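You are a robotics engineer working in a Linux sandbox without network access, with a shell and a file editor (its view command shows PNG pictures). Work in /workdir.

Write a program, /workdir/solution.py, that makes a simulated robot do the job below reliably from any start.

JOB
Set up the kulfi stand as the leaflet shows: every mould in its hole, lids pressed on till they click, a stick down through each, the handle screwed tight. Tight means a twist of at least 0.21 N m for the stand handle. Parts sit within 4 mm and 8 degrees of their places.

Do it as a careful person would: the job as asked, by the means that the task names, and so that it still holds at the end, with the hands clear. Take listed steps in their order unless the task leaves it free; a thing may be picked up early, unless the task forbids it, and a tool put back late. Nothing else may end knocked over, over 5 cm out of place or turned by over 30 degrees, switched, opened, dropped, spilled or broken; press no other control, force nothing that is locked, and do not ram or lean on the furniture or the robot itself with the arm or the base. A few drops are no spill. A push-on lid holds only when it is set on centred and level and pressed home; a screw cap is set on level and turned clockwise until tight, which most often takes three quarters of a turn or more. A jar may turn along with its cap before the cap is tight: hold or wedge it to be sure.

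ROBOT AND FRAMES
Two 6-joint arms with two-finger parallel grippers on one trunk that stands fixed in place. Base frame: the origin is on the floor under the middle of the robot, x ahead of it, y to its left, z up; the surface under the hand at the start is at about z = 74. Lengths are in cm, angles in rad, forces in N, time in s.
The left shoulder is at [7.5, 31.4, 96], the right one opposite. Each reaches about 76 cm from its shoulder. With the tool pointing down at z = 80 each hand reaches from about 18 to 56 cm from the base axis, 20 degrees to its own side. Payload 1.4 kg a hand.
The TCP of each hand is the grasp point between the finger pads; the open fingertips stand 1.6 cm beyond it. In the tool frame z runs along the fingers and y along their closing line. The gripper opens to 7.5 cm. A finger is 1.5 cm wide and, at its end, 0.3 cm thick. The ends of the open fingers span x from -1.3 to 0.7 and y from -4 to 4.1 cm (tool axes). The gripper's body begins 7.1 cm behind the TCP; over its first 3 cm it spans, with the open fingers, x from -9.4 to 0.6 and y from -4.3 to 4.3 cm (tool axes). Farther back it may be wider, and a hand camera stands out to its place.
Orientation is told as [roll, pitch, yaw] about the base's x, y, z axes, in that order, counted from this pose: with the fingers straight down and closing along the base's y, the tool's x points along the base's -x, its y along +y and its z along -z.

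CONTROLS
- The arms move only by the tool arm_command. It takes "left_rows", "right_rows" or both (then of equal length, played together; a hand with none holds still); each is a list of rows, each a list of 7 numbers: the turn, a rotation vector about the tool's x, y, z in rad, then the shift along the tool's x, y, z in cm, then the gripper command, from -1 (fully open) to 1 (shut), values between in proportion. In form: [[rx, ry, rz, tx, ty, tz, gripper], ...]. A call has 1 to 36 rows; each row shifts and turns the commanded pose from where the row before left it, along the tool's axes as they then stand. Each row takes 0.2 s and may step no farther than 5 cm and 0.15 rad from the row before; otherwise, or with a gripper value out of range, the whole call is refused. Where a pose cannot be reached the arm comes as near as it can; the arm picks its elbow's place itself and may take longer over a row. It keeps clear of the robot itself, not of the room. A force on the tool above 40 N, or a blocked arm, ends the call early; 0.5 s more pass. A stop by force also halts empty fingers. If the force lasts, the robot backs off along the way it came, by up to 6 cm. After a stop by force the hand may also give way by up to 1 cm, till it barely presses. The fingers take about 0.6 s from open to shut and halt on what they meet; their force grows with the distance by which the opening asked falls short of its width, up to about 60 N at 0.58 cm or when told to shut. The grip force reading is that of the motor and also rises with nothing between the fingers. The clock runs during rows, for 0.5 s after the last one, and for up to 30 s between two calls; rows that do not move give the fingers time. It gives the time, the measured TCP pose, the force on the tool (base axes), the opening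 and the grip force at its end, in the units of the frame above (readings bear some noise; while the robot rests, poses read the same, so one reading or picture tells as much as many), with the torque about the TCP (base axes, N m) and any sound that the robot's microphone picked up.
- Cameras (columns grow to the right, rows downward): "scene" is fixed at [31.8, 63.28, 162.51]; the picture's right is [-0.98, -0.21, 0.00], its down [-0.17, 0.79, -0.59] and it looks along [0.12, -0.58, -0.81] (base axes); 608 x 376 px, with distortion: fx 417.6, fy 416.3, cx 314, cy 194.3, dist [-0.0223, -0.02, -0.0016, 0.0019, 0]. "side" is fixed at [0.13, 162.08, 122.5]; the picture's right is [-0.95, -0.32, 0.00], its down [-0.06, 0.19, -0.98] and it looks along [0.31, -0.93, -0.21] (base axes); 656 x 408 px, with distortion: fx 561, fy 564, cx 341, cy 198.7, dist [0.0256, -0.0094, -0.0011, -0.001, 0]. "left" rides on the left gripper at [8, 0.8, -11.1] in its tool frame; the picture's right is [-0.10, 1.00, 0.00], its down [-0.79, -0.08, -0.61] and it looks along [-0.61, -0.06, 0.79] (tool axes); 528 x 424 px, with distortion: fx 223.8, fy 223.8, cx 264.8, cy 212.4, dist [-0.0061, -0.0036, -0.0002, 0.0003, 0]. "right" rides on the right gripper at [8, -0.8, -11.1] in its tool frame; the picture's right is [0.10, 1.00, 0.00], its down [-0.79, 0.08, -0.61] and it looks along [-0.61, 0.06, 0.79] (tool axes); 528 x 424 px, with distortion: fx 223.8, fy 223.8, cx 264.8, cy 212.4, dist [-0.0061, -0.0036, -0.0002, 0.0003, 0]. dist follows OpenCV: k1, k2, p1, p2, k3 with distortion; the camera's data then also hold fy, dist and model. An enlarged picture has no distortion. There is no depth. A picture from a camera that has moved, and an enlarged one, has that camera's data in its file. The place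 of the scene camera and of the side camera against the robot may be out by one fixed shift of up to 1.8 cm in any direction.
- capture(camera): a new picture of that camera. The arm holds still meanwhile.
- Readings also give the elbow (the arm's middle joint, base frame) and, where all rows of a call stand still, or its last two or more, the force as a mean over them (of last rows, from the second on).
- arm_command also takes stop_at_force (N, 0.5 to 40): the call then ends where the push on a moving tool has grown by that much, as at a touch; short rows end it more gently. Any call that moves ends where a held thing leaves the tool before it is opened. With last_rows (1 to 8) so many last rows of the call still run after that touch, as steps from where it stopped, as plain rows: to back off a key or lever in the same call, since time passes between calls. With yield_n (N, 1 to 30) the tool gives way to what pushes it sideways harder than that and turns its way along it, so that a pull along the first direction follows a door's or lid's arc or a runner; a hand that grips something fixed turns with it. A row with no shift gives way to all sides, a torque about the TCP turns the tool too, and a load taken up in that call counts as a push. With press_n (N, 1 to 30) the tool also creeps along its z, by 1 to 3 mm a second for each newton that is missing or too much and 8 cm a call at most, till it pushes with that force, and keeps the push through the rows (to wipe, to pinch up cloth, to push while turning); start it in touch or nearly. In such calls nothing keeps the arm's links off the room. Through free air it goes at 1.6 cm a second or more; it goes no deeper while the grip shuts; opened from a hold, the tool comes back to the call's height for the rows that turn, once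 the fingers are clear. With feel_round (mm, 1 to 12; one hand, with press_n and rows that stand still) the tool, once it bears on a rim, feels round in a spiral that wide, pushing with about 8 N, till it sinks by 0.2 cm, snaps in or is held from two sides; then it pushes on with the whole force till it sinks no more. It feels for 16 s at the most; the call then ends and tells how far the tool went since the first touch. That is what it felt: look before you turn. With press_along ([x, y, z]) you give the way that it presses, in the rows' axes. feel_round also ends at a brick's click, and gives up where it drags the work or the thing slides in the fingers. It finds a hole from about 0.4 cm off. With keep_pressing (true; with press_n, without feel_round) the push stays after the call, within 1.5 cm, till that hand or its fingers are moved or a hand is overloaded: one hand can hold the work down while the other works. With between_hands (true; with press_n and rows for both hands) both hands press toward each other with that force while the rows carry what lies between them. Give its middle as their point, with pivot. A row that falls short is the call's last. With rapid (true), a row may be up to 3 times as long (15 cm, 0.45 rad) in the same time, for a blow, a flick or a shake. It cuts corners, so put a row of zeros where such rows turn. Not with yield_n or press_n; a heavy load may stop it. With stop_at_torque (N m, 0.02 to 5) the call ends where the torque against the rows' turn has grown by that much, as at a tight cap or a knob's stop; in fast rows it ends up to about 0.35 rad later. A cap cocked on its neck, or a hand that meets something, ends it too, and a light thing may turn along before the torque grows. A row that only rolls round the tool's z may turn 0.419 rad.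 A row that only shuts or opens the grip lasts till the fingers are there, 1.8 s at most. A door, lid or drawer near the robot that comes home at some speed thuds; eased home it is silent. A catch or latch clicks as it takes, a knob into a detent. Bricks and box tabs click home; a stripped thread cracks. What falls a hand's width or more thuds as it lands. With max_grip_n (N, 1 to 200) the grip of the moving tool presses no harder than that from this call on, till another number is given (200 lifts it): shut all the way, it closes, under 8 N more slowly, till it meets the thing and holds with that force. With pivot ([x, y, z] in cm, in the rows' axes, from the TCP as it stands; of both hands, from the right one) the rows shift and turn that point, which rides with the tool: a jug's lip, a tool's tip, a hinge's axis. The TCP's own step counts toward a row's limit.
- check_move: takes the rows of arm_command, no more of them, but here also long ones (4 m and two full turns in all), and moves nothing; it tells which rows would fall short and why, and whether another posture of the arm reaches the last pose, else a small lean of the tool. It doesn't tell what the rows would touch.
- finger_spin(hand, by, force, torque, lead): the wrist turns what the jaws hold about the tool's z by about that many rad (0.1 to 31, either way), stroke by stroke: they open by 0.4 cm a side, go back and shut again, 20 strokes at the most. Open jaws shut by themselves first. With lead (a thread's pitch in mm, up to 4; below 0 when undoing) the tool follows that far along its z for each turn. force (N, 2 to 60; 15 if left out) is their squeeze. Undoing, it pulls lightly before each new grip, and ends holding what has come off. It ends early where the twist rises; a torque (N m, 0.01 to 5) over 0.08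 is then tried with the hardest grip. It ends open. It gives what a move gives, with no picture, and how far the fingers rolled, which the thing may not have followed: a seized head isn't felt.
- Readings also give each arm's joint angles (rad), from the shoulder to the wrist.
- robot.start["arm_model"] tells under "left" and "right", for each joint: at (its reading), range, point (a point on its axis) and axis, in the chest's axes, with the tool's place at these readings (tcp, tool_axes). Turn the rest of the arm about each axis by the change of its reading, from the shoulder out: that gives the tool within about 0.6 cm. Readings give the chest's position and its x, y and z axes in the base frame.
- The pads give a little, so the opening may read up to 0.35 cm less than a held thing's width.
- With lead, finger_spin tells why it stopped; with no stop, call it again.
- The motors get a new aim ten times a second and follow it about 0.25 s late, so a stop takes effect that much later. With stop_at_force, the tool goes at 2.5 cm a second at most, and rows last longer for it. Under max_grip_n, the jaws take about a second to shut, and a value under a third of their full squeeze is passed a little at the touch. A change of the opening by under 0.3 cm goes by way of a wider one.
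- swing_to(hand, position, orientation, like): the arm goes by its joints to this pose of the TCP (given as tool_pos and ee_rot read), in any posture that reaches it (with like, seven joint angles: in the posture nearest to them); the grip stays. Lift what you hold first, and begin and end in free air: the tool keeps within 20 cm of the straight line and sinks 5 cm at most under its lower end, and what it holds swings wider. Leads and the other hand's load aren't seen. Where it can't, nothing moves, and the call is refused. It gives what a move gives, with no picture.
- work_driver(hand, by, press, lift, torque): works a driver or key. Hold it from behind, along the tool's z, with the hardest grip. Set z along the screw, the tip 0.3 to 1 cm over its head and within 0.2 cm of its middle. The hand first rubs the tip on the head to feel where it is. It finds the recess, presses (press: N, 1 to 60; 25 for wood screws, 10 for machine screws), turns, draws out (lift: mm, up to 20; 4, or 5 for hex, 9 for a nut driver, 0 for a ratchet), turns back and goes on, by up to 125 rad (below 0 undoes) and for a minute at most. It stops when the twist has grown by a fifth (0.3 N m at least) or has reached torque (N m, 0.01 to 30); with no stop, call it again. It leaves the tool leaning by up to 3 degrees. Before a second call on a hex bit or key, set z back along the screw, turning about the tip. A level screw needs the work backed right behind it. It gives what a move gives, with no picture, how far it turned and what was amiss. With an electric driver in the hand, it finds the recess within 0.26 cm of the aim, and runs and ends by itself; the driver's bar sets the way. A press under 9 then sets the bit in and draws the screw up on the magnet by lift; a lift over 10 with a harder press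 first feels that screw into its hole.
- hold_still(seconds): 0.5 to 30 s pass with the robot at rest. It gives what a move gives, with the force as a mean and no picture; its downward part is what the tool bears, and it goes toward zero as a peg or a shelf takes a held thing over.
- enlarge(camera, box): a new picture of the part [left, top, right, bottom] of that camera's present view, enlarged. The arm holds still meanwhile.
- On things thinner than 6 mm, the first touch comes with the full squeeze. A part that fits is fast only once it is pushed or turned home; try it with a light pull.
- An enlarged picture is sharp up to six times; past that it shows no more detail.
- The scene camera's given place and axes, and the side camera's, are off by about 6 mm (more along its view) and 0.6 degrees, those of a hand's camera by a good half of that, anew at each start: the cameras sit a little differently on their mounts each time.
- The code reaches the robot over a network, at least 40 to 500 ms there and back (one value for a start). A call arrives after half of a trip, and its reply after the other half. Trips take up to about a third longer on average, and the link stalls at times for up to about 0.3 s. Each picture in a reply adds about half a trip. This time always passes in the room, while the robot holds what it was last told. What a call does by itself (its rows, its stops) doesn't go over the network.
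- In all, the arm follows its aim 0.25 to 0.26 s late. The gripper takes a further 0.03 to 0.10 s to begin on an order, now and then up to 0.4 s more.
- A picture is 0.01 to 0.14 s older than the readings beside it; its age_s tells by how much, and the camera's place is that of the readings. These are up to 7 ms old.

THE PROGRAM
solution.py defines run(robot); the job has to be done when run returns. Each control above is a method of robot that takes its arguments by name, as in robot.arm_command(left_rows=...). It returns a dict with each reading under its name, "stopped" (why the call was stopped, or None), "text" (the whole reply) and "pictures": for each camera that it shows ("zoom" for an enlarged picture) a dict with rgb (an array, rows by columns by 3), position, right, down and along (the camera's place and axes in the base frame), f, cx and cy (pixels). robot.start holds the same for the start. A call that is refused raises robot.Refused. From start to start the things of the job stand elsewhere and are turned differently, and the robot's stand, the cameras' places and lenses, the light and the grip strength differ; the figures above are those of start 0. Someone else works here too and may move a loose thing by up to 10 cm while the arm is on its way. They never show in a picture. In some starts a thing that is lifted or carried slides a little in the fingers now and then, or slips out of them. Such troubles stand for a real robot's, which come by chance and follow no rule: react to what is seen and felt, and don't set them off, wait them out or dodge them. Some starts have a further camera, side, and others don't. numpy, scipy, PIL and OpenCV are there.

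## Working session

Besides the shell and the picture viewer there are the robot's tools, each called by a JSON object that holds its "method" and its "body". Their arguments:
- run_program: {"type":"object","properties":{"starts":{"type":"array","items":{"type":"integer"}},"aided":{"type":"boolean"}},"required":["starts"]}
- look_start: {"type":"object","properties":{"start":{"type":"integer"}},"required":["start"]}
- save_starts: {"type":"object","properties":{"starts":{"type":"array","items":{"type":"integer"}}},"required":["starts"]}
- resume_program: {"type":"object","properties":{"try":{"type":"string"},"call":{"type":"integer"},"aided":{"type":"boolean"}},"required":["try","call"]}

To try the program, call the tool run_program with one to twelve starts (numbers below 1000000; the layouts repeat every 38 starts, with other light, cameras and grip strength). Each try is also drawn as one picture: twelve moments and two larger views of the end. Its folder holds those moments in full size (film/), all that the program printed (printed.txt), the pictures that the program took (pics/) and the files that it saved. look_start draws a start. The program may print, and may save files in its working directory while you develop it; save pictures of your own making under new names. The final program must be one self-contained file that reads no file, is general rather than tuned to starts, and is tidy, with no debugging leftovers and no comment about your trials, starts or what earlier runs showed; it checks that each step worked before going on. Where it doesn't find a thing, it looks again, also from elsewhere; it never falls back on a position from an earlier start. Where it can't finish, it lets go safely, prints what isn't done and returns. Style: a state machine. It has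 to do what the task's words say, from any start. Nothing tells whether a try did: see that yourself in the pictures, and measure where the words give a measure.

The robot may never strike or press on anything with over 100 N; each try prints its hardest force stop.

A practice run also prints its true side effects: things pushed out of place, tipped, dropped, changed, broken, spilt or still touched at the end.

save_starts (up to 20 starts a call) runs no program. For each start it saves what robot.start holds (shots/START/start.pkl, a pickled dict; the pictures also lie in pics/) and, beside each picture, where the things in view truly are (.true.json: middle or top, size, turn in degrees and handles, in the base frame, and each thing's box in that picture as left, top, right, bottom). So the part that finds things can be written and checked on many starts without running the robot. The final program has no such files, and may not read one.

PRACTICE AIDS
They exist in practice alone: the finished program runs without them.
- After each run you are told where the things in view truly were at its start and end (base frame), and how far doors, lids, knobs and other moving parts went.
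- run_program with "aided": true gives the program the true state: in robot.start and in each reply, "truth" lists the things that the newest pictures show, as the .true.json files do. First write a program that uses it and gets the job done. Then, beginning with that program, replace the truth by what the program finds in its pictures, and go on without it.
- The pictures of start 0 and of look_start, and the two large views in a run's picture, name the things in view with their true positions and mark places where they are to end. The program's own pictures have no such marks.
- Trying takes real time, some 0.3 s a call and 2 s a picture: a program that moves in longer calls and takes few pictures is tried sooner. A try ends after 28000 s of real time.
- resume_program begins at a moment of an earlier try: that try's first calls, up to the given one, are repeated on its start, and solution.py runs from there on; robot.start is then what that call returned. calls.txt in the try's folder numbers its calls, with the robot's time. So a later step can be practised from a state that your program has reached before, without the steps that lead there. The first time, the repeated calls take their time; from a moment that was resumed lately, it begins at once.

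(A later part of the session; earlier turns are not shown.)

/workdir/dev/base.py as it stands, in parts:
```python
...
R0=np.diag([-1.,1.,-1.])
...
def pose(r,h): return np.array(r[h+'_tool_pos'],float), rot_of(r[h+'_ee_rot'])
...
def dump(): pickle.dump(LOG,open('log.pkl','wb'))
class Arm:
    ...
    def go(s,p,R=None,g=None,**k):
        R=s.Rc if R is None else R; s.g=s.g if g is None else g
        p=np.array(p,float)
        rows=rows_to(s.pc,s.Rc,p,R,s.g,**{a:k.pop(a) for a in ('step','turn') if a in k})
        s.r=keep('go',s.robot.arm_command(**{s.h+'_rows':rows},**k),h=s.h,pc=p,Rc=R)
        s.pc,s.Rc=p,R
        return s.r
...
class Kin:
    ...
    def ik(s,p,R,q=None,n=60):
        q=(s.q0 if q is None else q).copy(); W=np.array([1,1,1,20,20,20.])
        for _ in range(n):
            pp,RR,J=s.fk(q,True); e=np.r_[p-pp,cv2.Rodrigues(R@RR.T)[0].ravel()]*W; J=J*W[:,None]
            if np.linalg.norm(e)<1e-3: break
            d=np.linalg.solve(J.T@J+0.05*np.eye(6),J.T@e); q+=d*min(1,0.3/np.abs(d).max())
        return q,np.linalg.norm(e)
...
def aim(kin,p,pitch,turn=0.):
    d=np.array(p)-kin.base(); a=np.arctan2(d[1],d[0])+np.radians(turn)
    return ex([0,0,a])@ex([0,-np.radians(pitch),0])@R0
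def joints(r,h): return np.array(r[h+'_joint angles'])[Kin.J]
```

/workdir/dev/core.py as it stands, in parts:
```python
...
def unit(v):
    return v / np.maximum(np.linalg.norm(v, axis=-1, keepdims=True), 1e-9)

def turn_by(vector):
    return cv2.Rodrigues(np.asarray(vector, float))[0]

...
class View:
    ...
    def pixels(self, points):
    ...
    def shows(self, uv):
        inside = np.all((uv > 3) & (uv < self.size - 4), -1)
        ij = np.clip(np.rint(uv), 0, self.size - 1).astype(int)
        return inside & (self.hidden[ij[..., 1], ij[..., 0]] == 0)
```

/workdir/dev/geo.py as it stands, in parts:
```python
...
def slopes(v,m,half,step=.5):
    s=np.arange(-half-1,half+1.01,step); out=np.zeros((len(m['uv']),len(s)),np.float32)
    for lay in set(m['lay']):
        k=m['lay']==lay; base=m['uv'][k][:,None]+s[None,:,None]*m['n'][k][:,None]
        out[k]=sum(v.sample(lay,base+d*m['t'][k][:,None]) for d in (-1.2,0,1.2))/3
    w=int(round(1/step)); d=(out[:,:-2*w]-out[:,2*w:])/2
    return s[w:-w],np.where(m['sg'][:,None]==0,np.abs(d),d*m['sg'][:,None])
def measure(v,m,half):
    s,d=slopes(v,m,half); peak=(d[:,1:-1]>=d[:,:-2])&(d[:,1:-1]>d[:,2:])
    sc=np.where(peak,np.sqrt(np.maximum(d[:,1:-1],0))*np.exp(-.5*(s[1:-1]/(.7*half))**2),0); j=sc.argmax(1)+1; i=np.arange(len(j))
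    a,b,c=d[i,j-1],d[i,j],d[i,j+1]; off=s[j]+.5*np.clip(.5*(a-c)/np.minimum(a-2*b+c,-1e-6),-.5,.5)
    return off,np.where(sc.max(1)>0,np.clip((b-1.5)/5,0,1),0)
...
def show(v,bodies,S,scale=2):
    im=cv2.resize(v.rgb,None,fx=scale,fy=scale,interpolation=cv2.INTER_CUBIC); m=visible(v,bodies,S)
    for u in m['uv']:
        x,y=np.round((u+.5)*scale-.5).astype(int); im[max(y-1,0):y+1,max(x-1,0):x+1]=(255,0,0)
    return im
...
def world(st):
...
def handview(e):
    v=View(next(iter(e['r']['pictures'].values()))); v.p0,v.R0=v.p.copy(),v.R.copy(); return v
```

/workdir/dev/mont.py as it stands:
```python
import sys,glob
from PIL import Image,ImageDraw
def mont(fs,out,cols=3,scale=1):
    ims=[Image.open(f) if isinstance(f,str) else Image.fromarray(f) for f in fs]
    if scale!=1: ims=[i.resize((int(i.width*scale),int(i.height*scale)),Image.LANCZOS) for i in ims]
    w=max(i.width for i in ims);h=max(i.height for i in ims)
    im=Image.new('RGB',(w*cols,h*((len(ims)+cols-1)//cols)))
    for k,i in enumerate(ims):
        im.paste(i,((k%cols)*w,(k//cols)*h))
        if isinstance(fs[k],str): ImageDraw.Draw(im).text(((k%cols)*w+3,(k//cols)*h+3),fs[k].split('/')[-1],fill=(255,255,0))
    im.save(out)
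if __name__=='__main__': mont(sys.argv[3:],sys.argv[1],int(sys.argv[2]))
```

```bash
cd /workdir; export OMP_NUM_THREADS=1; python3 - <<'E'
import sys; sys.path.insert(0,'dev')
from geo import *
st=pickle.load(open('shots/0/start.pkl','rb')); k=Kin(st,'right')
L=pickle.load(open('runs/004_start0/log.pkl','rb'))
pc=np.array([48.,-22,90]); steps=[e for e in L if e['tag']=='step']; i=0
for ax in range(3):
    for sgn in (1,-1):
        for _ in range(5):
            pc=pc.copy(); pc[ax]+=.2*sgn; r=steps[i]['r']; i+=1
            q,_=k.ik(*pose(r,'right'),joints(r,'right')); qc,_=k.ik(pc,R0,q)
            if i==1: q00=qc
            if i%2: print(ax,sgn,'cmd',((qc-q00)*1000).round(0),'lag',((qc-q)*1000).round(1))
for s in (0,9):
    D=pickle.load(open(f'dev/poses{s}.pkl','rb')); st=pickle.load(open(f'shots/{s}/start.pkl','rb'))
    for h in ('right','left'):
        k=Kin(st,h); d=[e for e in D if e['h']==h]
        m=np.array([e['R'].T@(e['cp0']-e['p']) for e in d]); print(s,h,'mount',m.mean(0),m.std(0))
        ql=None
        for e in d[:9] if s==9 else []:
            q,_=k.ik(e['p'],e['R'],e['q']); qc,_=k.ik(e['pc'],e['Rc'],q)
            if ql is not None: print('   dir',np.sign((qc-ql).round(2)),'lag',((qc-q)*1000).round(1), 'ikdiff',((q-e['q'])*1000).round(0))
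            ql=qc
E
```

```text
0 1 cmd [0. 0. 0. 0. 0. 0.] lag [-0.5  3.8 -1.7  0.2  1.6  1.5]
0 1 cmd [ -1.  25. -44.  20.  -0.  -1.] lag [-1.5  6.5 -5.8  1.6  1.6  0.5]
0 1 cmd [ -3.  51. -92.  41.  -0.  -3.] lag [-1.6  8.  -8.2  2.6  1.6 -1.6]
0 -1 cmd [ -1.  25. -45.  20.  -0.  -1.] lag [ -0.4 -10.9   7.6  -6.6   1.7   1.6]
0 -1 cmd [-0. -0.  0.  0. -0.  0.] lag [ 0.8 -5.6 -0.8 -2.6  1.5  2.8]
1 1 cmd [  5. -10.  18.  -8.  -0.   5.] lag [ 2.  -5.1 -3.  -1.8  1.7  2. ]
1 1 cmd [13. -6. 10. -4. -0. 13.] lag [ 2.6 -1.4 -4.4  0.8  0.9  4.6]
1 1 cmd [22. -1.  2. -1. -0. 22.] lag [ 3.1  2.  -3.1 -0.5  2.3  3.1]
1 -1 cmd [13. -6. 10. -4.  0. 13.] lag [-0.8 -0.7  1.3 -2.2  2.3 -2.8]
1 -1 cmd [  5. -10.  18.  -8.   0.   5.] lag [-2.9 -4.9  3.5 -3.5  0.9 -3.9]
2 1 cmd [  1. -11.  13.  -1.  -0.   1.] lag [-1.6 -5.1 -2.5  2.7  0.9 -2.6]
2 1 cmd [  1. -10.  -5.  16.  -0.   1.] lag [-0.8 -7.6 -1.4  0.2  1.6 -2.8]
2 1 cmd [  1.  -9. -24.  33.   0.   1.] lag [-2.5 -6.4  5.8 -4.3  0.9 -2.5]
2 -1 cmd [  1. -10.  -5.  16.   0.   1.] lag [-1.3 -6.7  9.9 -5.8  2.5 -1.3]
2 -1 cmd [  1. -11.  13.  -1.  -0.   1.] lag [ -1.8  -8.9  17.  -10.7   2.5  -1.8]
0 right mount [  8.028  -0.765 -11.059] [0.022 0.021 0.016]
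0 left mount [  8.078   0.754 -11.176] [0.029 0.035 0.017]
9 right mount [  8.078  -0.763 -11.061] [0.019 0.031 0.018]
   dir [-1. -1.  1. -1.  0.  0.] lag [ -0.6 -11.4   4.1  -0.7   1.1   3.2] ikdiff [-0. -1.  2. -2.  1. -0.]
   dir [1. 1. 1. 1. 0. 0.] lag [ 0.9  2.   4.7  0.3 -0.  -0.8] ikdiff [ 1.  0.  0. -1. -0.  1.]
   dir [ 0. -1. -1. -1. -1. -1.] lag [-3.7 -3.9  1.3 -1.2 -4.1 -4.9] ikdiff [-1.  0.  0. -1.  0. -0.]
   dir [-1.  0.  0.  0.  1.  1.] lag [-0.5 -4.7  3.1 -3.6  5.7  7.4] ikdiff [-1.  1. -2.  1. -0. -1.]
   dir [ 1.  1. -1.  1. -1. -1.] lag [ 1.4 -3.9 -2.3  2.4  1.1 -0.5] ikdiff [-1.  2.  1. -1.  1. -1.]
   dir [-1.  0.  0.  0.  0.  1.] lag [-3.2 -4.5  0.2 -0.4 -1.4  0.5] ikdiff [ 0.  1. -1.  0. -1.  1.]
   dir [ 1.  1.  1. -1.  0. -1.] lag [ 2.2 -7.7  8.6 -6.2  1.1 -2. ] ikdiff [ 0. -0.  0. -1.  1.  0.]
   dir [-1. -1.  1.  1.  0.  0.] lag [-3.  -4.1 -1.6  7.9 -2.6 -2.3] ikdiff [ 0.  2. -1. -2.  0.  0.]
9 left mount [  7.994   0.716 -11.172] [0.052 0.028 0.026]
   dir [ 0. -1.  1. -1.  0.  0.] lag [ 1.9 -4.1 -0.5 -2.5  1.2  3.4] ikdiff [-1.  1. -2. -1. -1.  2.]
   dir [-1.  1.  1.  1.  0.  0.] lag [-0.3  3.1  1.7  0.1  0.   4.6] ikdiff [ 1.  2. -2.  1. -0. -2.]
   dir [-1. -1. -1. -1.  1.  1.] lag [ 1.7 -1.7 -2.3  0.7  6.4  5.9] ikdiff [-0.  1. -1. -1.  1. -0.]
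   dir [ 1.  0.  0.  0. -1. -1.] lag [ 2.4 -2.6 -1.8  3.8 -5.  -3.1] ikdiff [ 0.  1.  1. -1.  1.  0.]
   dir [-1.  1. -1.  1.  1.  1.] lag [-1.  -1.7 -2.4  4.1 -0.   0.7] ikdiff [ 2.  2. -1.  0. -0.  0.]
   dir [ 1.  0.  0.  0.  0. -1.] lag [ 1.7 -3.5 -1.9 -0.  -0.4 -4.1] ikdiff [ 1. -1.  1. -2.  0.  1.]
   dir [-1.  1.  1. -1.  0.  1.] lag [-2.1 -0.1 -3.5  0.2  4.   2.2] ikdiff [ 1. -0. -1.  0.  1.  1.]
   dir [-1.  1. -1.  1.  0.  0.] lag [ 2.4  8.3 -4.4  7.3  4.   3.7] ikdiff [ 0.  0. -1. -1.  1. -1.]
```

```bash
cd /workdir; export OMP_NUM_THREADS=1; cat > dev/fing.py <<'E'
from geo import *
from scipy.optimize import least_squares
L=pickle.load(open('/workdir/runs/008_start9/log.pkl','rb'))
E=[e for e in L if e['tag'] in('zoom','full')]
def tv(e):
    v=handview(e); p,R=pose(e['rd'],e['h']); v.p=R.T@(v.p-p)-[0,0,1.6]; v.R=R.T@v.R; v.w=e['rd'][e['h']+'_gripper_width']; v.h=e['h']; v.p0=v.p.copy(); v.R0=v.R.copy(); return v
V=[tv(e) for e in E]
# vertices: outer near tip, knee, root ; inner tip near, tip far, far2, far3
X0=np.array([[.54,.22,-.1],[.65,.68,-2.75],[.95,2.6,-6.3],[.54,0,0],[-.54,0,0],[-1.8,.02,-1.45],[-4.2,.1,-3.9]])
SEG=[(0,1),(1,2),(3,4),(4,5),(5,6)]
def pts(X,v):
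    P=[];T=[];O=[]
    for s in(-1,1):
        Y=X*[1,s,1]+[0,s*v.w/2,0]
        for a,b in SEG:
            if a>=3 and v.w<3: continue
            n=8 if (a,b)==(3,4) else 16; t=(np.arange(n)+.5)[:,None]/n*.9+.05; P.append(Y[a]+t*(Y[b]-Y[a])); T.append(np.tile(unit(Y[b]-Y[a]),(n,1))); O.append(np.tile([0,s if a<3 else -s,0],(n,1)))
        if v.w>-1: P.append((Y[0]*.3+Y[3]*.7)[None]*[1,1,0]); T.append([[0,1,0]]); O.append([[0,0,1]])
    return np.vstack(P),np.vstack(T),np.vstack(O)
def setcam(x):
    for v in V:
        m=x[:6] if v.h=='right' else x[6:12]; v.p=v.p0+m[:3]; v.R=turn_by(m[3:])@v.R0
x=np.r_[.09,-.07,-.48,0,0,0,0,0,0,0,0,0,X0.ravel()]; x0=x.copy()
sig=np.r_[([1]*3+[.003]*3)*2,np.full(21,.5)]; sig[12+9:12+12]=[.5,.02,1e-3]; sig[12+12:12+15]=[.5,.02,1e-3]
for half in (14,10,6,4,3,3,2):
    setcam(x); M=[]
    for v in V:
        P,T,O=pts(x[12:].reshape(-1,3),v); uv=v.pixels(P); t=unit(v.pixels(P+.01*T)-uv); n=np.c_[-t[:,1],t[:,0]]; n*=np.sign(np.sum(n*(v.pixels(P+.01*O)-uv),1))[:,None]
        m=dict(uv=uv,n=n,t=t,lay=np.full(len(P),'grey'),sg=np.full(len(P),-1)); off,w=measure(v,m,half); w=w*v.shows(uv)*(w>.99); M.append((uv+off[:,None]*n,n,w))
    def res(x):
        setcam(x); X=x[12:].reshape(-1,3)
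        return np.concatenate([np.sum((v.pixels(pts(X,v)[0])-u)*n,1)*w for v,(u,n,w) in zip(V,M)]+[(x-x0)/sig,[(X[3,0]+X[4,0])*1000]])
    r=least_squares(res,x,loss='soft_l1',f_scale=.5,max_nfev=8); x=r.x
print(x[:3],np.degrees(x[3:6]),x[6:9],np.degrees(x[9:12])); print(x[12:].reshape(-1,3), np.median(np.abs(r.fun[r.fun!=0])))
setcam(x); out=[]
for v in [V[i] for i in (0,1,4,10,13,17)]:
    im=v.rgb.copy()
    for u in v.pixels(pts(x[12:].reshape(-1,3),v)[0]): cv2.circle(im,tuple(np.rint(u).astype(int)),1,(255,0,0),-1)
    out.append(im)
mont(out,'/workdir/pics/a.png',3)
E
python3 dev/fing.py
cat > dev/e6.py <<'E'
def run(robot):
    rng=np.random.default_rng(0); f=open('out.txt','w')
    for h,base_p,pit in (('right',[39,6,88],22),('left',[39,6,92],12)):
        A=Arm(robot,h); k=Kin(robot.start,h); bp=np.array(base_p,float); R=aim(k,bp,pit); A.go(bp+[0,0,4],R); A.go(bp)
        lever=R.T@np.array([0,0,-6.])
        def tip(r): p,Q=pose(r,h); return p+Q@lever
        for mode in ('plain','gain','dither','wiggle','drop'):
            errs=[]
            for trial in range(7):
                goal=tip(A.r)+np.r_[rng.normal(0,.25,2),0]; seq=[]
                for it in range(5):
                    e=goal-tip(A.r); new=A.pc+e*(0.7 if mode=='gain' and it else 1)
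                    if mode in('plain','gain'): A.go(new)
                    else:
                        if mode=='dither': offs=[a*np.array([np.cos(i*2.2),np.sin(i*2.2),np.cos(i*3.14)]) for i,a in enumerate(np.linspace(.6,0.08,9))]
                        elif mode=='wiggle': offs=[a*(-1)**(i//2)*np.array([1,0,.7]) for i,a in enumerate(np.linspace(.6,0.05,12))]
                        else: offs=[np.array([0,0,z]) for z in (.8,1.2,1.2,.8,.4,.1)]
                        rows=[];p=A.pc
                        for o in offs+[np.zeros(3)]: rows.append([0,0,0,*map(float,R.T@(new+o-p)),-1]); p=new+o
                        A.r=robot.arm_command(**{h+'_rows':rows}); A.pc=new
                    A.r=robot.arm_command(**{h+'_rows':[[0,0,0,0,0,0,-1]]})
                    e=goal-tip(A.r); seq.append([np.hypot(*e[:2]),abs(e[2])])
                errs.append(seq)
            errs=np.array(errs); print(h,mode,'mean xy',errs[:,:,0].mean(0),'max',errs[:,:,0].max(0),'z',errs[:,:,1].mean(0),file=f)
        A.go(bp+[0,0,6]); p=np.array([30,40 if h=='left' else -40,98.]); A.go(p,aim(k,p,0))
    f.close()
E
cat dev/base.py dev/e6.py > solution.py
```

```text
[ 0.156  0.038 -0.609] [ 0.188 -0.001  0.32 ] [-0.124 -0.06   0.319] [ 0.012  0.001 -0.525]
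[[ 0.79   0.154 -0.113]
 [ 0.883  0.63  -3.076]
 [ 1.041  1.888 -6.387]
 [ 0.492  0.008  0.   ]
 [-0.492  0.006  0.   ]
 [-1.747  0.002 -1.44 ]
 [-4.028  0.15  -4.031]] 0.33755682202117737
```

View /workdir/pics/a.png

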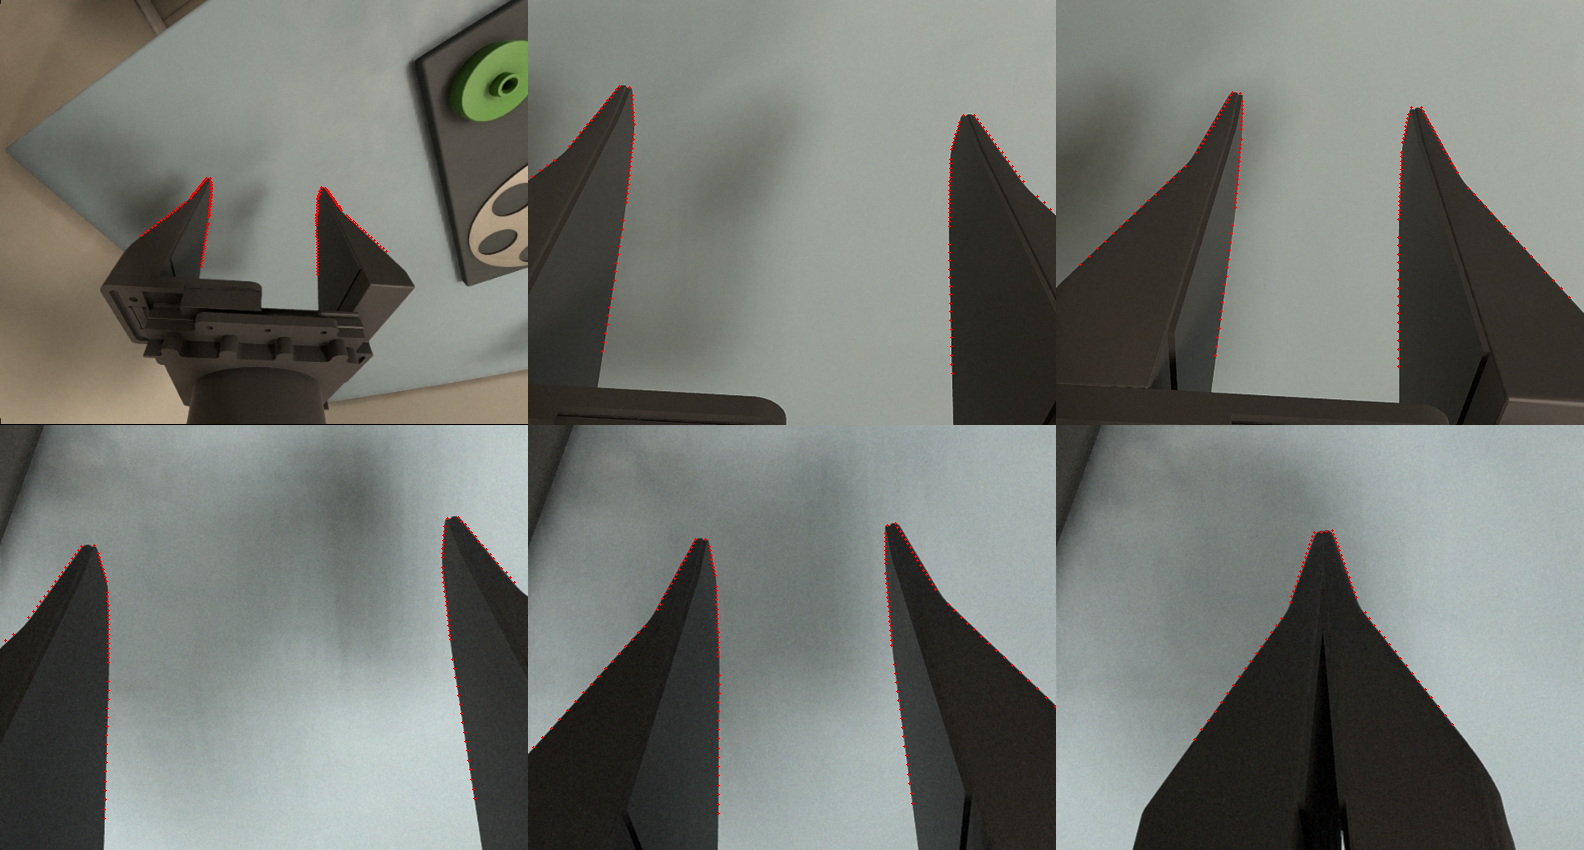

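{"method": "run_program", "body": {"starts": [9], "aided": true}}

```text
start 9: the program ran to its end; ended at 956 s after 708 calls; force stops 0; side effects: none; picture: runs/009_start9/film.png
truly, at the start (base frame, cm): kulfi stand middle [49.5, 6.6, 78.1], turned -90.0 degrees; holder plate middle [56.1, -26.2, 76.0], turned -69.0 degrees; kulfi mould middle [36.5, 40.2, 79.6], turned -90.0 degrees; kulfi mould middle [36.5, 32.0, 79.6], turned -90.0 degrees; kulfi mould middle [36.5, 23.8, 79.6], turned -90.0 degrees; kulfi mould middle [45.0, 40.2, 79.6], turned -90.0 degrees; kulfi mould middle [45.0, 32.0, 79.6], turned -90.0 degrees; kulfi mould middle [45.0, 23.8, 79.6], turned -90.0 degrees; bamboo stick middle [54.3, 42.2, 81.7], turned -90.0 degrees; bamboo stick middle [54.7, 38.0, 81.7], turned -90.0 degrees; bamboo stick middle [54.5, 34.0, 81.7], turned -90.0 degrees; bamboo stick middle [54.5, 30.0, 81.7], turned -90.0 degrees; bamboo stick middle [54.3, 26.0, 81.7], turned -90.0 degrees; bamboo stick middle [54.3, 22.2, 81.7], turned -90.0 degrees; mould lid middle [36.5, -10.8, 76.2], turned -83.0 degrees; mould lid middle [37.5, -18.6, 76.2], turned -83.0 degrees
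truly, at the end (base frame, cm): kulfi stand middle [49.5, 6.6, 78.1], turned -90.0 degrees; holder plate middle [56.1, -26.2, 76.0], turned -69.0 degrees; kulfi mould middle [36.5, 40.2, 79.6], turned -90.0 degrees; kulfi mould middle [36.5, 32.0, 79.6], turned -90.0 degrees; kulfi mould middle [36.5, 23.8, 79.6], turned -90.0 degrees; kulfi mould middle [45.0, 40.2, 79.6], turned -90.0 degrees; kulfi mould middle [45.0, 32.0, 79.6], turned -90.0 degrees; kulfi mould middle [45.0, 23.8, 79.6], turned -90.0 degrees; bamboo stick middle [54.3, 42.2, 81.7], turned -90.0 degrees; bamboo stick middle [54.7, 38.0, 81.7], turned -90.0 degrees; bamboo stick middle [54.5, 34.0, 81.7], turned -90.0 degrees; bamboo stick middle [54.5, 30.0, 81.7], turned -90.0 degrees; bamboo stick middle [54.3, 26.0, 81.7], turned -90.0 degrees; bamboo stick middle [54.3, 22.2, 81.7], turned -90.0 degrees; mould lid middle [36.5, -10.8, 76.2], turned -83.0 degrees; mould lid middle [37.5, -18.6, 76.2], turned -83.0 degrees
```

```bash
cd /workdir; d=$(ls -d runs/* | tail -1); cat $d/out.txt
```

```text
right plain mean xy [0.089 0.051 0.053 0.043 0.055] max [0.199 0.135 0.119 0.124 0.086] z [0.147 0.063 0.051 0.064 0.037]
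right gain mean xy [0.11  0.092 0.052 0.074 0.061] max [0.197 0.176 0.071 0.141 0.157] z [0.166 0.11  0.044 0.091 0.038]
right dither mean xy [0.101 0.076 0.081 0.082 0.066] max [0.16  0.164 0.188 0.131 0.135] z [0.091 0.046 0.06  0.064 0.047]
right wiggle mean xy [0.068 0.048 0.052 0.064 0.079] max [0.132 0.07  0.078 0.12  0.225] z [0.07  0.049 0.047 0.064 0.063]
right drop mean xy [0.071 0.065 0.053 0.051 0.06 ] max [0.128 0.116 0.111 0.064 0.117] z [0.16  0.123 0.099 0.079 0.094]
left plain mean xy [0.073 0.052 0.048 0.029 0.023] max [0.136 0.138 0.133 0.078 0.036] z [0.137 0.111 0.094 0.034 0.037]
left gain mean xy [0.074 0.052 0.061 0.046 0.041] max [0.109 0.114 0.094 0.087 0.075] z [0.064 0.077 0.047 0.031 0.036]
left dither mean xy [0.091 0.075 0.057 0.07  0.076] max [0.138 0.143 0.114 0.106 0.113] z [0.069 0.066 0.066 0.081 0.079]
left wiggle mean xy [0.058 0.07  0.066 0.069 0.089] max [0.1   0.13  0.1   0.156 0.117] z [0.034 0.056 0.054 0.064 0.066]
left drop mean xy [0.074 0.072 0.044 0.053 0.072] max [0.117 0.129 0.091 0.155 0.092] z [0.083 0.101 0.073 0.073 0.081]
```

```bash
mkdir -p /workdir/src; cd /workdir; df -h . | tail -1; cat > src/a_basics.py <<'E'
"""Sets up the kulfi stand: plate, moulds, lids, sticks, handle.

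The outlines of the parts are fitted to the hand cameras' pictures. The same fit
finds how far each arm truly is from its readings. A state machine goes through
the leaflet's steps and checks each before the next. Lengths in cm, angles in rad.
"""
from collections import namedtuple

import cv2
import numpy as np
from scipy.spatial import ConvexHull
from scipy.spatial.transform import Rotation

UP = np.array([0.0, 0.0, 1.0])
TOOL_DOWN = np.diag([-1.0, 1.0, -1.0])
TABLE = 74.0


class Trouble(Exception):
    """A step did not work out."""


# ---------------------------------------------------------------- geometry

def unit(v):
    return v / np.maximum(np.linalg.norm(v, axis=-1, keepdims=True), 1e-9)


def length(v):
    return float(np.linalg.norm(v))


def flat(v):
    return np.asarray(v, float) * [1, 1, 0]


def at_height(point, z):
    return np.array([point[0], point[1], z])


def heading(angle):
    return np.stack([np.cos(angle), np.sin(angle), 0 * angle], -1)


def bearing(v):
    return float(np.arctan2(v[1], v[0]))


def turn_by(vector):
    return cv2.Rodrigues(np.asarray(vector, float))[0]


def turn_of(matrix):
    return Rotation.from_matrix(matrix).as_rotvec()


def turn_onto(a, b):
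    """The shortest turn that takes direction a to direction b."""
    axis = np.cross(a, b)
    return turn_by(unit(axis) * np.arctan2(length(axis), np.dot(a, b)))


def grid(*axes):
    return np.stack(np.meshgrid(*axes, indexing="ij"), -1).reshape(-1, len(axes))


class Pose:
    def __init__(self, p=(0, 0, 0), R=None):
        self.p = np.array(p, float)
        self.R = np.eye(3) if R is None else np.array(R, float)

    def __matmul__(self, other):
        return Pose(self.p + self.R @ other.p, self.R @ other.R)

    def inverse(self):
        return Pose(-self.R.T @ self.p, self.R.T)

    def carry(self, points):
        return np.asarray(points, float) @ self.R.T + self.p

    def local(self, points):
        return (np.asarray(points, float) - self.p) @ self.R

    def moved(self, shift, turn=(0, 0, 0)):
        return Pose(self.p + shift, turn_by(turn) @ self.R)

    def turned(self, turn, pivot):
        R = turn_by(turn)
        return Pose(pivot + R @ (self.p - pivot), R @ self.R)

    def gap_to(self, other):
        return np.r_[other.p - self.p, turn_of(other.R @ self.R.T)]

    @property
    def axis(self):
        return self.R[:, 2]

    @property
    def tilt(self):
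        return float(np.arccos(np.clip(self.R[2, 2], -1, 1)))


E
cat > src/b_shapes.py <<'E'
# ---------------------------------------------------------------- the parts' shapes

# How an edge looks, in the channels grey, green and warm: inside minus outside.
BRIGHT, DARK, GREEN, WARM, ANY = np.array(
    [[1, 0, 0], [-1, 0, 0], [0, 1, 0], [0, 0, 1], [0, 0, 0]], np.float32)

TRAY_HEIGHT = 1.2
RIM_RADIUS, COLLAR_TOP, STUD_TOP, DISH_FLOOR = 8.6, 5.0, 8.2, 0.2
PLATE_TOP, HUB_RADIUS, HUB_TOP, HOLE_CIRCLE, HOLE_RADIUS = 0.16, 1.2, 1.6, 6.0, 1.98
MOULD_FOOT, MOULD_RADIUS, MOULD_TOP = 1.35, 2.2, 8.8
LID_RADIUS, LID_DECK, TUBE_RADIUS, LID_TOP = 2.5, 1.2, 0.7, 2.0
STICK_RADIUS, STICK_TOP = 0.275, 13.0
KNOB_RADIUS, KNOB_FOOT, HANDLE_TOP = 1.5, 7.8, 9.6
RACK = (1.52, 12.1, 2.95)
HOLES = HOLE_CIRCLE * heading(np.arange(6) * np.pi / 3)
OPEN = 7.5


def spread(span, step, least=3):
    count = int(np.clip(span / step, least, 160))
    return (np.arange(count) + 0.5) / count


class Edge:
    """trace(eye, step) gives points on the edge, its direction and its outward side."""

    def __init__(self, look, weight):
        self.look, self.weight = look, weight


class Ring(Edge):
    def __init__(self, z, radius, look, weight=1.0, half=None, centre=(0, 0, 0)):
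        super().__init__(look, weight)
        self.centre, self.radius, self.half = at_height(centre, z), radius, half

    def trace(self, eye, step):
        out = heading(2 * np.pi * spread(2 * np.pi * self.radius, step, 12))
        points = self.centre + self.radius * out
        facing = np.sum(out * (eye - points), 1)
        keep = {None: facing == facing, "far": facing < 0, "near": facing > 0}[self.half]
        return points[keep], np.cross(UP, out[keep]), out[keep]


class Flanks(Edge):
    def __init__(self, z0, z1, r0, r1, look, weight=1.0):
        super().__init__(look, weight)
        self.z0, self.z1, self.r0, self.slope = z0, z1, r0, (r1 - r0) / (z1 - z0)

    def trace(self, eye, step):
        cosine = (self.r0 + self.slope * (eye[2] - self.z0)) / max(length(eye[:2]), 1e-6)
        if abs(cosine) > 0.95:
            return (np.zeros((0, 3)),) * 3
        span = self.z1 - self.z0
        rise = span * spread(span * length(eye[:2]) / length(eye), step, 2)
        out = heading(bearing(eye) + np.repeat([-1, 1], len(rise)) * np.arccos(cosine))
        rise = np.tile(rise, 2)[:, None]
        return out * (self.r0 + self.slope * rise) + UP * (self.z0 + rise), unit(out * self.slope + UP), out


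class Line(Edge):
    def __init__(self, a, b, out, look, weight=1.0, half=None):
        super().__init__(look, weight)
        self.a, self.b, self.out, self.half = np.array(a, float), np.array(b, float), np.array(out, float), half

    def trace(self, eye, step):
        if self.half and (self.out @ (eye - self.a) > 0) != (self.half == "near"):
            return (np.zeros((0, 3)),) * 3
        points = self.a + spread(length(self.b - self.a), step)[:, None] * (self.b - self.a)
        return points, np.tile(unit(self.b - self.a), (len(points), 1)), np.tile(self.out, (len(points), 1))


def box_edges(hx, hy, height, look, weight, near_weight):
    edges = []
    for out, reach, width in (((1, 0, 0), hx, hy), ((-1, 0, 0), hx, hy), ((0, 1, 0), hy, hx), ((0, -1, 0), hy, hx)):
        middle, along = np.multiply(out, reach), np.cross(UP, out) * (width - 0.4)
        edges.append(Line(middle - along + UP * height, middle + along + UP * height, out, look, weight, "far"))
        edges.append(Line(middle - along, middle + along, out, look, near_weight, "near"))
    return edges


def drum(z0, z1, r0, r1=None):
    rim = heading(np.arange(16) * np.pi / 8)
    return np.r_[rim * r0 + UP * z0, rim * (r1 or r0) + UP * z1]


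def block(xs, ys, zs):
    return grid(xs, ys, zs).astype(float)


class Shape:
    """Edges to look for, and convex solids that hide what lies behind them."""

    def __init__(self, edges=(), solids=()):
        self.edges, self.solids = list(edges), list(solids)
        self.faces = [np.unique(ConvexHull(s).equations.round(5), axis=0) for s in self.solids]
        corners = np.concatenate(self.solids) if self.solids else np.zeros((1, 3))
        self.middle = (corners.min(0) + corners.max(0)) / 2
        self.reach = float(np.linalg.norm(corners - self.middle, axis=1).max())


def finger_shape(side):
    """One finger, from the middle of its tip's inner edge, in tool axes."""
    tip = [(0.55, 0, 0), (-0.5, 0, 0), (0.6, 0.25, 0), (-0.5, 0.25, 0)]
    knee = [(0.9, 0, -3.0), (-3.2, 0.1, -3.0), (0.9, 0.68, -3.0), (-3.2, 0.68, -3.0)]
    root = [(1.15, 0.3, -8.2), (-9.4, 0.3, -8.2), (1.15, 2.7, -8.2), (-9.4, 2.7, -8.2)]
    return Shape(solids=[np.array(a + b) * [1, side, 1] for a, b in ((tip, knee), (knee, root))])


def open_jaws_shape():
    outer = [(0.79, 0.154, -0.113), (0.883, 0.63, -3.076), (1.041, 1.888, -6.387)]
    inner = [(0.492, 0.008, 0.0), (-0.492, 0.006, 0.0), (-1.747, 0.002, -1.44), (-4.028, 0.15, -4.031)]
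    edges = []
    for side in (-1, 1):
        for corners, out in ((outer, side), (inner, -side)):
            corners = (np.array(corners) + [0, OPEN / 2, 0]) * [1, side, 1]
            edges += [Line(a, b, (0, out, 0), DARK) for a, b in zip(corners, corners[1:])]
        edges.append(Line((0.58, side * (OPEN / 2 + 0.02), 0), (0.58, side * (OPEN / 2 + 0.1), 0), UP, DARK, 4.0))
    return Shape(edges)


def mould_radius(z):
    return MOULD_FOOT + (MOULD_RADIUS - MOULD_FOOT) * z / MOULD_TOP


TRAY_SIZES = {"wide tray": 15.5, "narrow tray": 13.06}
SHAPES = {
    "stand": Shape(
        [Ring(0.9, 8.5, ANY, 0.15, "far"), Ring(0.9, 8.5, ANY, 0.15, "near"),
         Flanks(0.7, 4.6, 0.7, 0.7, ANY), Ring(COLLAR_TOP, 1.5, ANY, 0.5),
         Flanks(COLLAR_TOP + 0.2, STUD_TOP - 0.2, 0.4, 0.4, ANY), Ring(STUD_TOP, 0.36, ANY, 0.5, "far")],
        [drum(0, 4.8, 0.7), drum(4.8, COLLAR_TOP, 1.5), drum(COLLAR_TOP, STUD_TOP, 0.4)]),
    "plate": Shape(
        [Ring(PLATE_TOP, RIM_RADIUS, ANY, 1.0, "far"), Ring(PLATE_TOP / 2, RIM_RADIUS, ANY, 0.5, "near"),
         Ring(HUB_TOP, 0.44, DARK), Flanks(0.3, HUB_TOP - 0.1, HUB_RADIUS, HUB_RADIUS, ANY, 0.5)]
        + [Ring(PLATE_TOP, HOLE_RADIUS, ANY, 1.0, "near", hole) for hole in HOLES]
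        + [Ring(PLATE_TOP / 2, HOLE_RADIUS, ANY, 0.5, "far", hole) for hole in HOLES],
        [drum(0, PLATE_TOP, RIM_RADIUS), drum(PLATE_TOP, HUB_TOP, HUB_RADIUS)]),
    "mould": Shape(
        [Ring(MOULD_TOP, MOULD_RADIUS - 0.02, ANY),
         Flanks(0.3, 8.5, mould_radius(0.3), mould_radius(8.5), ANY), Ring(0.05, MOULD_FOOT, ANY, 0.3, "near")],
        [drum(0, MOULD_TOP, MOULD_FOOT, MOULD_RADIUS)]),
    "lid": Shape(
        [Ring(LID_DECK - 0.03, LID_RADIUS, GREEN, 1.0, "far"), Ring(0, LID_RADIUS, GREEN, 1.0, "near"),
         Flanks(0.1, LID_DECK - 0.1, LID_RADIUS, LID_RADIUS, GREEN), Ring(LID_TOP, 0.45, DARK, 0.5)],
        [drum(0, LID_DECK, LID_RADIUS), drum(LID_DECK, LID_TOP, TUBE_RADIUS)]),
    "stick": Shape(
        [Flanks(0.15, STICK_TOP - 0.15, STICK_RADIUS, STICK_RADIUS, WARM),
         Ring(STICK_TOP, STICK_RADIUS - 0.03, WARM, 1.0, "far"), Ring(0, STICK_RADIUS - 0.03, WARM, 1.0, "near")],
        [drum(0, STICK_TOP, STICK_RADIUS)]),
    "handle": Shape(
        [Flanks(0.1, 1.6, 1.0, 1.0, ANY), Ring(0, 1.0, ANY, 0.5, "near"), Flanks(2.6, KNOB_FOOT, 0.48, 0.48, ANY),
         Flanks(KNOB_FOOT + 0.3, HANDLE_TOP - 0.3, 1.45, 1.45, DARK, 0.4),
         Ring(HANDLE_TOP, 1.33, DARK, 0.4, "far"), Ring(KNOB_FOOT, 1.33, DARK, 0.4, "near")],
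        [drum(0, 1.9, 1.0), drum(1.9, KNOB_FOOT, 0.48), drum(KNOB_FOOT, HANDLE_TOP, KNOB_RADIUS)]),
    "rack": Shape(box_edges(*RACK, WARM, 0.5, 0.2), [block((-RACK[0], RACK[0]), (-RACK[1], RACK[1]), (0, RACK[2]))]),
    "finger-": finger_shape(-1),
    "finger+": finger_shape(1),
    "palm": Shape(solids=[block((-9.4, 1.2), (-4.6, 4.6), (-22, -7.9))]),
    "open jaws": open_jaws_shape(),
    **{name: Shape(box_edges(half, half, 1.0, DARK, 0.6, 0.2)) for name, half in TRAY_SIZES.items()},
}


class Body:
    """A thing whose pose is known; the origin is the middle of its foot."""

    def __init__(self, kind, pose):
        self.kind, self.shape, self.pose = kind, SHAPES[kind], pose
        self.holder = None
        self.in_hand = None
        self.slot = None
        self.support = 0.0
        self.shown = 0

    @property
    def p(self):
        return self.pose.p

    def point(self, z):
        return self.pose.carry(UP * z)

    def nudge(self, change):
        self.pose = self.pose.moved(change[:3], change[3:])


E
cat > src/c_view.py <<'E'
# ---------------------------------------------------------------- pictures

Marks = namedtuple("Marks", "points uv normal look weight owner")


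class View:
    """A picture with its camera."""

    def __init__(self, picture, eye):
        self.eye = eye
        self.rgb = np.ascontiguousarray(picture["rgb"])
        self.size = np.array(self.rgb.shape[1::-1])
        axes = np.array([picture["right"], picture["down"], picture["along"]]).T
        self.pose = Pose(picture["position"], Rotation.from_matrix(axes).as_matrix())
        self.f = np.array([picture["f"], picture.get("fy", picture["f"])])
        self.c = np.array([picture["cx"], picture["cy"]])
        self.dist = np.array(picture.get("dist", np.zeros(5)), float)
        r, g, b = cv2.GaussianBlur(self.rgb.astype(np.float32), (0, 0), 0.6).transpose(2, 0, 1)
        self.channels = np.dstack([0.3 * r + 0.59 * g + 0.11 * b, 1.5 * g - 0.75 * (r + b), r - b])
        self.slopes = {}

    def pixels(self, points):
        X = self.pose.local(points)
        z = np.maximum(X[..., 2], 0.5)
        x, y = X[..., 0] / z, X[..., 1] / z
        k1, k2, p1, p2, k3 = self.dist
        r2 = np.minimum(x * x + y * y, 3.0)
        g = 1 + r2 * (k1 + r2 * (k2 + r2 * k3))
        return np.stack([x * g + 2 * p1 * x * y + p2 * (r2 + 2 * x * x),
                         y * g + 2 * p2 * x * y + p1 * (r2 + 2 * y * y)], -1) * self.f + self.c

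    def inside(self, uv):
        return np.all((uv > 3) & (uv < self.size - 4), -1)

    def per_cm(self, points):
        return self.f[0] / np.maximum(self.pose.local(points)[..., 2], 5.0)

    @staticmethod
    def sample(image, uv):
        spots = uv.reshape(-1, 2).astype(np.float32)
        padded = np.r_[spots, np.zeros((256 - len(spots) % 256, 2), np.float32)].reshape(-1, 256, 2)
        values = cv2.remap(image, padded, None, cv2.INTER_LINEAR, borderMode=cv2.BORDER_REPLICATE)
        return values.reshape(-1, 3)[:len(spots)].reshape(*uv.shape[:-1], 3)

    def hidden(self, points, owner, blockers):
        """Which points lie behind a solid of one of the blockers."""
        hidden = np.zeros(len(points), bool)
        sight = unit(points - self.pose.p)
        for body in blockers:
            middle = body.pose.carry(body.shape.middle) - self.pose.p
            near = np.flatnonzero(middle @ middle - (sight @ middle) ** 2 < (body.shape.reach + 0.3) ** 2)
            if not len(near):
                continue
            start = body.pose.local(points[near])
            way = body.pose.local(self.pose.p) - start
            own = np.array([owner[i] is body for i in near])
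            margin = np.where(own, -0.04, 0.08)[:, None]
            skip = np.where(own, 0.0, 0.3 / np.linalg.norm(way, axis=1))
            for faces in body.shape.faces:
                closing = way @ faces[:, :3].T + 1e-9
                t = (margin - start @ faces[:, :3].T - faces[:, 3]) / closing
                enter = np.maximum(np.where(closing < 0, t, -np.inf).max(1), skip)
                hidden[near] |= enter < np.minimum(np.where(closing > 0, t, np.inf).min(1), 1.0)
        return hidden

    def marks(self, bodies, blockers, spacing=4.0, crop=True):
        """Points on the bodies' edges that this picture should show."""
        rows = []
        for body in bodies:
            eye = body.pose.local(self.pose.p)
            step = spacing / self.per_cm(body.pose.carry(body.shape.middle))
            for edge in body.shape.edges:
                points, along, out = edge.trace(eye, step)
                count = len(points)
                rows.append((body.pose.carry(points), along @ body.pose.R.T, out @ body.pose.R.T,
                             np.tile(edge.look, (count, 1)), np.full(count, edge.weight), np.full(count, body)))
        points, along, out, look, weight, owner = (np.concatenate(column) for column in zip(*rows))
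        uv = self.pixels(points)
        keep = np.flatnonzero((self.inside(uv) | (not crop)) & (self.pose.local(points)[:, 2] > 3))
        keep = keep[~self.hidden(points[keep], owner[keep], blockers)]
        points, uv = points[keep], uv[keep]
        normal = unit(self.pixels(points + 0.01 * along[keep]) - uv)[:, ::-1] * [-1, 1]
        normal *= np.where(np.sum(normal * (self.pixels(points + 0.01 * out[keep]) - uv), 1) < 0, -1, 1)[:, None]
        return Marks(points, uv, normal, look[keep], weight[keep], owner[keep])

    @staticmethod
    def contrast(slope, look):
        """The part of a slope in three channels that counts for an edge of this look."""
        either = np.sqrt(slope ** 2 @ np.float32([1.0, 0.3, 0.3]))
        return np.where(look.any(-1), np.sum(slope * look, -1), either)

    def offsets(self, marks, reach):
        """How far the nearest fitting edge lies from each mark, in pixels, and how clear it is."""
        span = np.ceil(reach.max()) + 1.5
        steps = np.arange(-span, span + 0.1, 0.5)
        spots = marks.uv[:, None] + steps[:, None] * marks.normal[:, None]
        along = 1.3 * marks.normal[:, None, ::-1] * [-1, 1]
        profile = sum(self.sample(self.channels, spots + k * along) for k in (-1, 0, 1)) / 3
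        slope = self.contrast((profile[:, :-4] - profile[:, 4:]) / 2, marks.look[:, None])
        before, here, after, steps = slope[:, :-2], slope[:, 1:-1], slope[:, 2:], steps[3:-3]
        peak = (here >= before) & (here > after) & (here > 1) & (np.abs(steps) <= reach[:, None])
        merit = np.where(peak, np.sqrt(np.abs(here)) * np.exp(-(steps / reach[:, None]) ** 2), 0)
        best = np.arange(len(merit)), merit.argmax(1)
        a, b, c = before[best], here[best], after[best]
        offset = steps[best[1]] + 0.25 * (a - c) / np.minimum(a - 2 * b + c, -1e-3)
        found = merit[best] > 0
        return np.where(found, offset, 0), np.where(found, np.clip((b - 1) / 4, 0, 1), 0)

    def agreement(self, marks, uv, blur):
        """From -1 to 1: how well the picture at uv has the marks' edges."""
        if blur not in self.slopes:
            smooth = cv2.GaussianBlur(self.channels, (0, 0), blur)
            self.slopes[blur] = [cv2.Sobel(smooth, cv2.CV_32F, *d) * (-blur / 8) for d in ((1, 0), (0, 1))]
        du, dv = (self.sample(slope, uv) for slope in self.slopes[blur])
        nu, nv = marks.normal[:, :1].astype(np.float32), marks.normal[:, 1:].astype(np.float32)
        across = self.contrast(du * nu + dv * nv, marks.look)
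        along = self.contrast(dv * nu - du * nv, marks.look) ** 2
        keyed = marks.look.any(-1)
        return (across * np.abs(across) - np.where(keyed, 0, along)) / (across ** 2 + along + np.where(keyed, 20, 4))

    def rate(self, body, shifts, blockers, blur):
        """For each shift of the body: its summed agreement, the weight in view, and the whole weight."""
        marks = self.marks([body], [body], spacing=3 * blur, crop=False)
        if len(marks.uv) < 4:
            return np.zeros(len(shifts)), np.zeros(len(shifts)), 1.0
        rates = np.stack([self.pixels(marks.points + e) - self.pixels(marks.points - e) for e in np.eye(3) / 2])
        uv = marks.uv + np.tensordot(shifts, rates, 1)
        free = ~self.hidden(marks.points, marks.owner, [b for b in blockers if b is not body])
        weight = marks.weight * self.inside(uv) * free
        return np.sum(weight * self.agreement(marks, uv, blur), 1), weight.sum(1), marks.weight.sum()


E
cat > src/d_hand.py <<'E'
# ---------------------------------------------------------------- arms

class Hand:
    """One arm. Its frame lies between the fingertips, with the tool's axes.

    errors: joint zeros (6), sag (3), foot shift (3) and lean (2), camera shift (3) and
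    turn (3), and a remainder (6) that holds only near the present pose.
    """
    JOINTS = [0, 1, 3, 4, 5, 6]
    DOUBT = np.r_[0.008, 0.012, 0.008, 0.05, 0.025, 0.04, [0.012] * 3, 1.2, 0.7, 0.5, [0.012] * 2,
                  [0.35] * 3, [0.006] * 3, [0.06] * 3, [0.0025] * 3]

    def __init__(self, robot, side):
        self.robot, self.side, self.partner = robot, side, None
        start = robot.start
        model = start["arm_model"][side]
        chest = Pose(start["chest position"], np.array(start["chest axes"]).T)
        self.q0 = np.array(model["at"])[self.JOINTS]
        self.limits = np.array(model["range"])[self.JOINTS]
        self.hinges = chest.carry(np.array(model["point"])[self.JOINTS])
        self.axes = unit(np.array(model["axis"])[self.JOINTS] @ chest.R.T)
        self.tool0 = chest @ Pose(model["tcp"], Rotation.from_matrix(np.array(model["tool_axes"]).T).as_matrix())
        self.foot = self.hinges[0]
        self.errors, self.slot = np.zeros(len(self.DOUBT)), None
        self.q, self.load, self.opening, self.travelled = self.q0, None, OPEN, 0.0
        self.note(start)
        self.command, self.lead = self.reading, np.zeros(3)
        self.lens = View(start["pictures"][side], self)
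        self.mount = self.reading.inverse() @ self.lens.pose
        self.tips = self.mount.inverse() @ Pose(UP * 1.6)

    # -- kinematics

    def forward(self, q):
        """The tool's pose as the motors would read it, and its change with each joint."""
        link, axes, hinges = Pose(), [], []
        for axis, hinge, angle in zip(self.axes, self.hinges, q - self.q0):
            axes.append(link.R @ axis)
            hinges.append(link.carry(hinge))
            link = link @ Pose().turned(axis * angle, hinge)
        tool = link @ self.tool0
        return tool, np.r_[np.cross(axes, tool.p - np.array(hinges)).T, np.array(axes).T]

    def camera(self, q=None):
        """The camera's true pose, and its change with each of the errors."""
        q, e = self.q if q is None else q, self.errors
        levers = self.forward(q)[1][2, 1:4] / 30
        tool, joints = self.forward(q + e[:6] + np.r_[0, e[6:9] * levers, 0, 0])
        tool = tool.turned(np.r_[e[12:14], 0], self.foot).moved(e[9:12])
        camera = (tool @ Pose(e[14:17], turn_by(e[17:20])) @ self.mount).moved(e[20:23], e[23:26])

        def turns(axes, pivot):
            return np.r_[np.cross(axes.T, camera.p - pivot).T, axes]

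        joints = turns(joints[3:], tool.p) + np.r_[joints[:3], np.zeros((3, 6))]
        return camera, np.c_[joints, joints[:, 1:4] * levers, np.eye(6)[:, :3], turns(np.eye(3)[:, :2], self.foot),
                             np.r_[tool.R, np.zeros((3, 3))], turns(tool.R, tool.p), np.eye(6)]

    def frame(self, q=None):
        return self.camera(q)[0] @ self.tips

    def solve(self, goal, pose_at, q=None):
        """Joint angles at which pose_at gives the goal, and what is left over."""
        q = (self.q if q is None else q).copy()
        scale = np.r_[1, 1, 1, 20, 20, 20]
        for _ in range(40):
            gap = pose_at(q).gap_to(goal) * scale
            if length(gap) < 0.004:
                break
            J = self.forward(q)[1] * scale[:, None]
            step = np.linalg.solve(J.T @ J + 0.1 * np.eye(6), J.T @ gap)
            q += step * min(1.0, 0.3 / np.abs(step).max())
        return q, length(gap)

    def joints_for(self, frame):
        """Joint angles that put the fingertips at this frame; None if the arm has no room for it."""
        seed = np.array([(bearing(frame.p - self.foot)) * self.axes[0, 2], 0.6, 1.2, 1.0, np.pi / 2, 0.0])
        q, left_over = self.solve(frame, self.frame, seed)
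        low, high = self.limits[:, 0] + 0.04, self.limits[:, 1] - 0.04
        low[2] = 0.6
        return q if left_over < 0.05 and np.all((q > low) & (q < high)) else None

    def stance(self, point, pitch, turn=0.0):
        """Fingertips at a point, leaning out by pitch, turned from the arm's own heading by turn."""
        azimuth = bearing(np.asarray(point) - self.foot) + turn
        return Pose(point, turn_by(UP * azimuth) @ turn_by([0, -pitch, 0]) @ TOOL_DOWN)

    def bodies(self):
        frame = self.frame()
        return [Body("palm", frame)] + [
            Body(name, frame @ Pose([0, side * self.width / 2, 0])) for name, side in (("finger-", -1), ("finger+", 1))]

    def nudge(self, change):
        self.errors = self.errors + change

    # -- readings

    def note(self, reply):
        turn = Rotation.from_euler("xyz", reply[self.side + "_ee_rot"]).as_matrix()
        self.q = np.array(reply[self.side + "_joint angles"])[self.JOINTS]
        self.read(Pose(reply[self.side + "_tool_pos"], turn @ TOOL_DOWN))
        self.width = reply[self.side + "_gripper_width"]
        self.force = np.array(reply[self.side + "_contact_force"])
        self.torque = np.array(reply[self.side + "_ft_torque"])
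        self.reply = reply

    def read(self, tool):
        self.reading = tool
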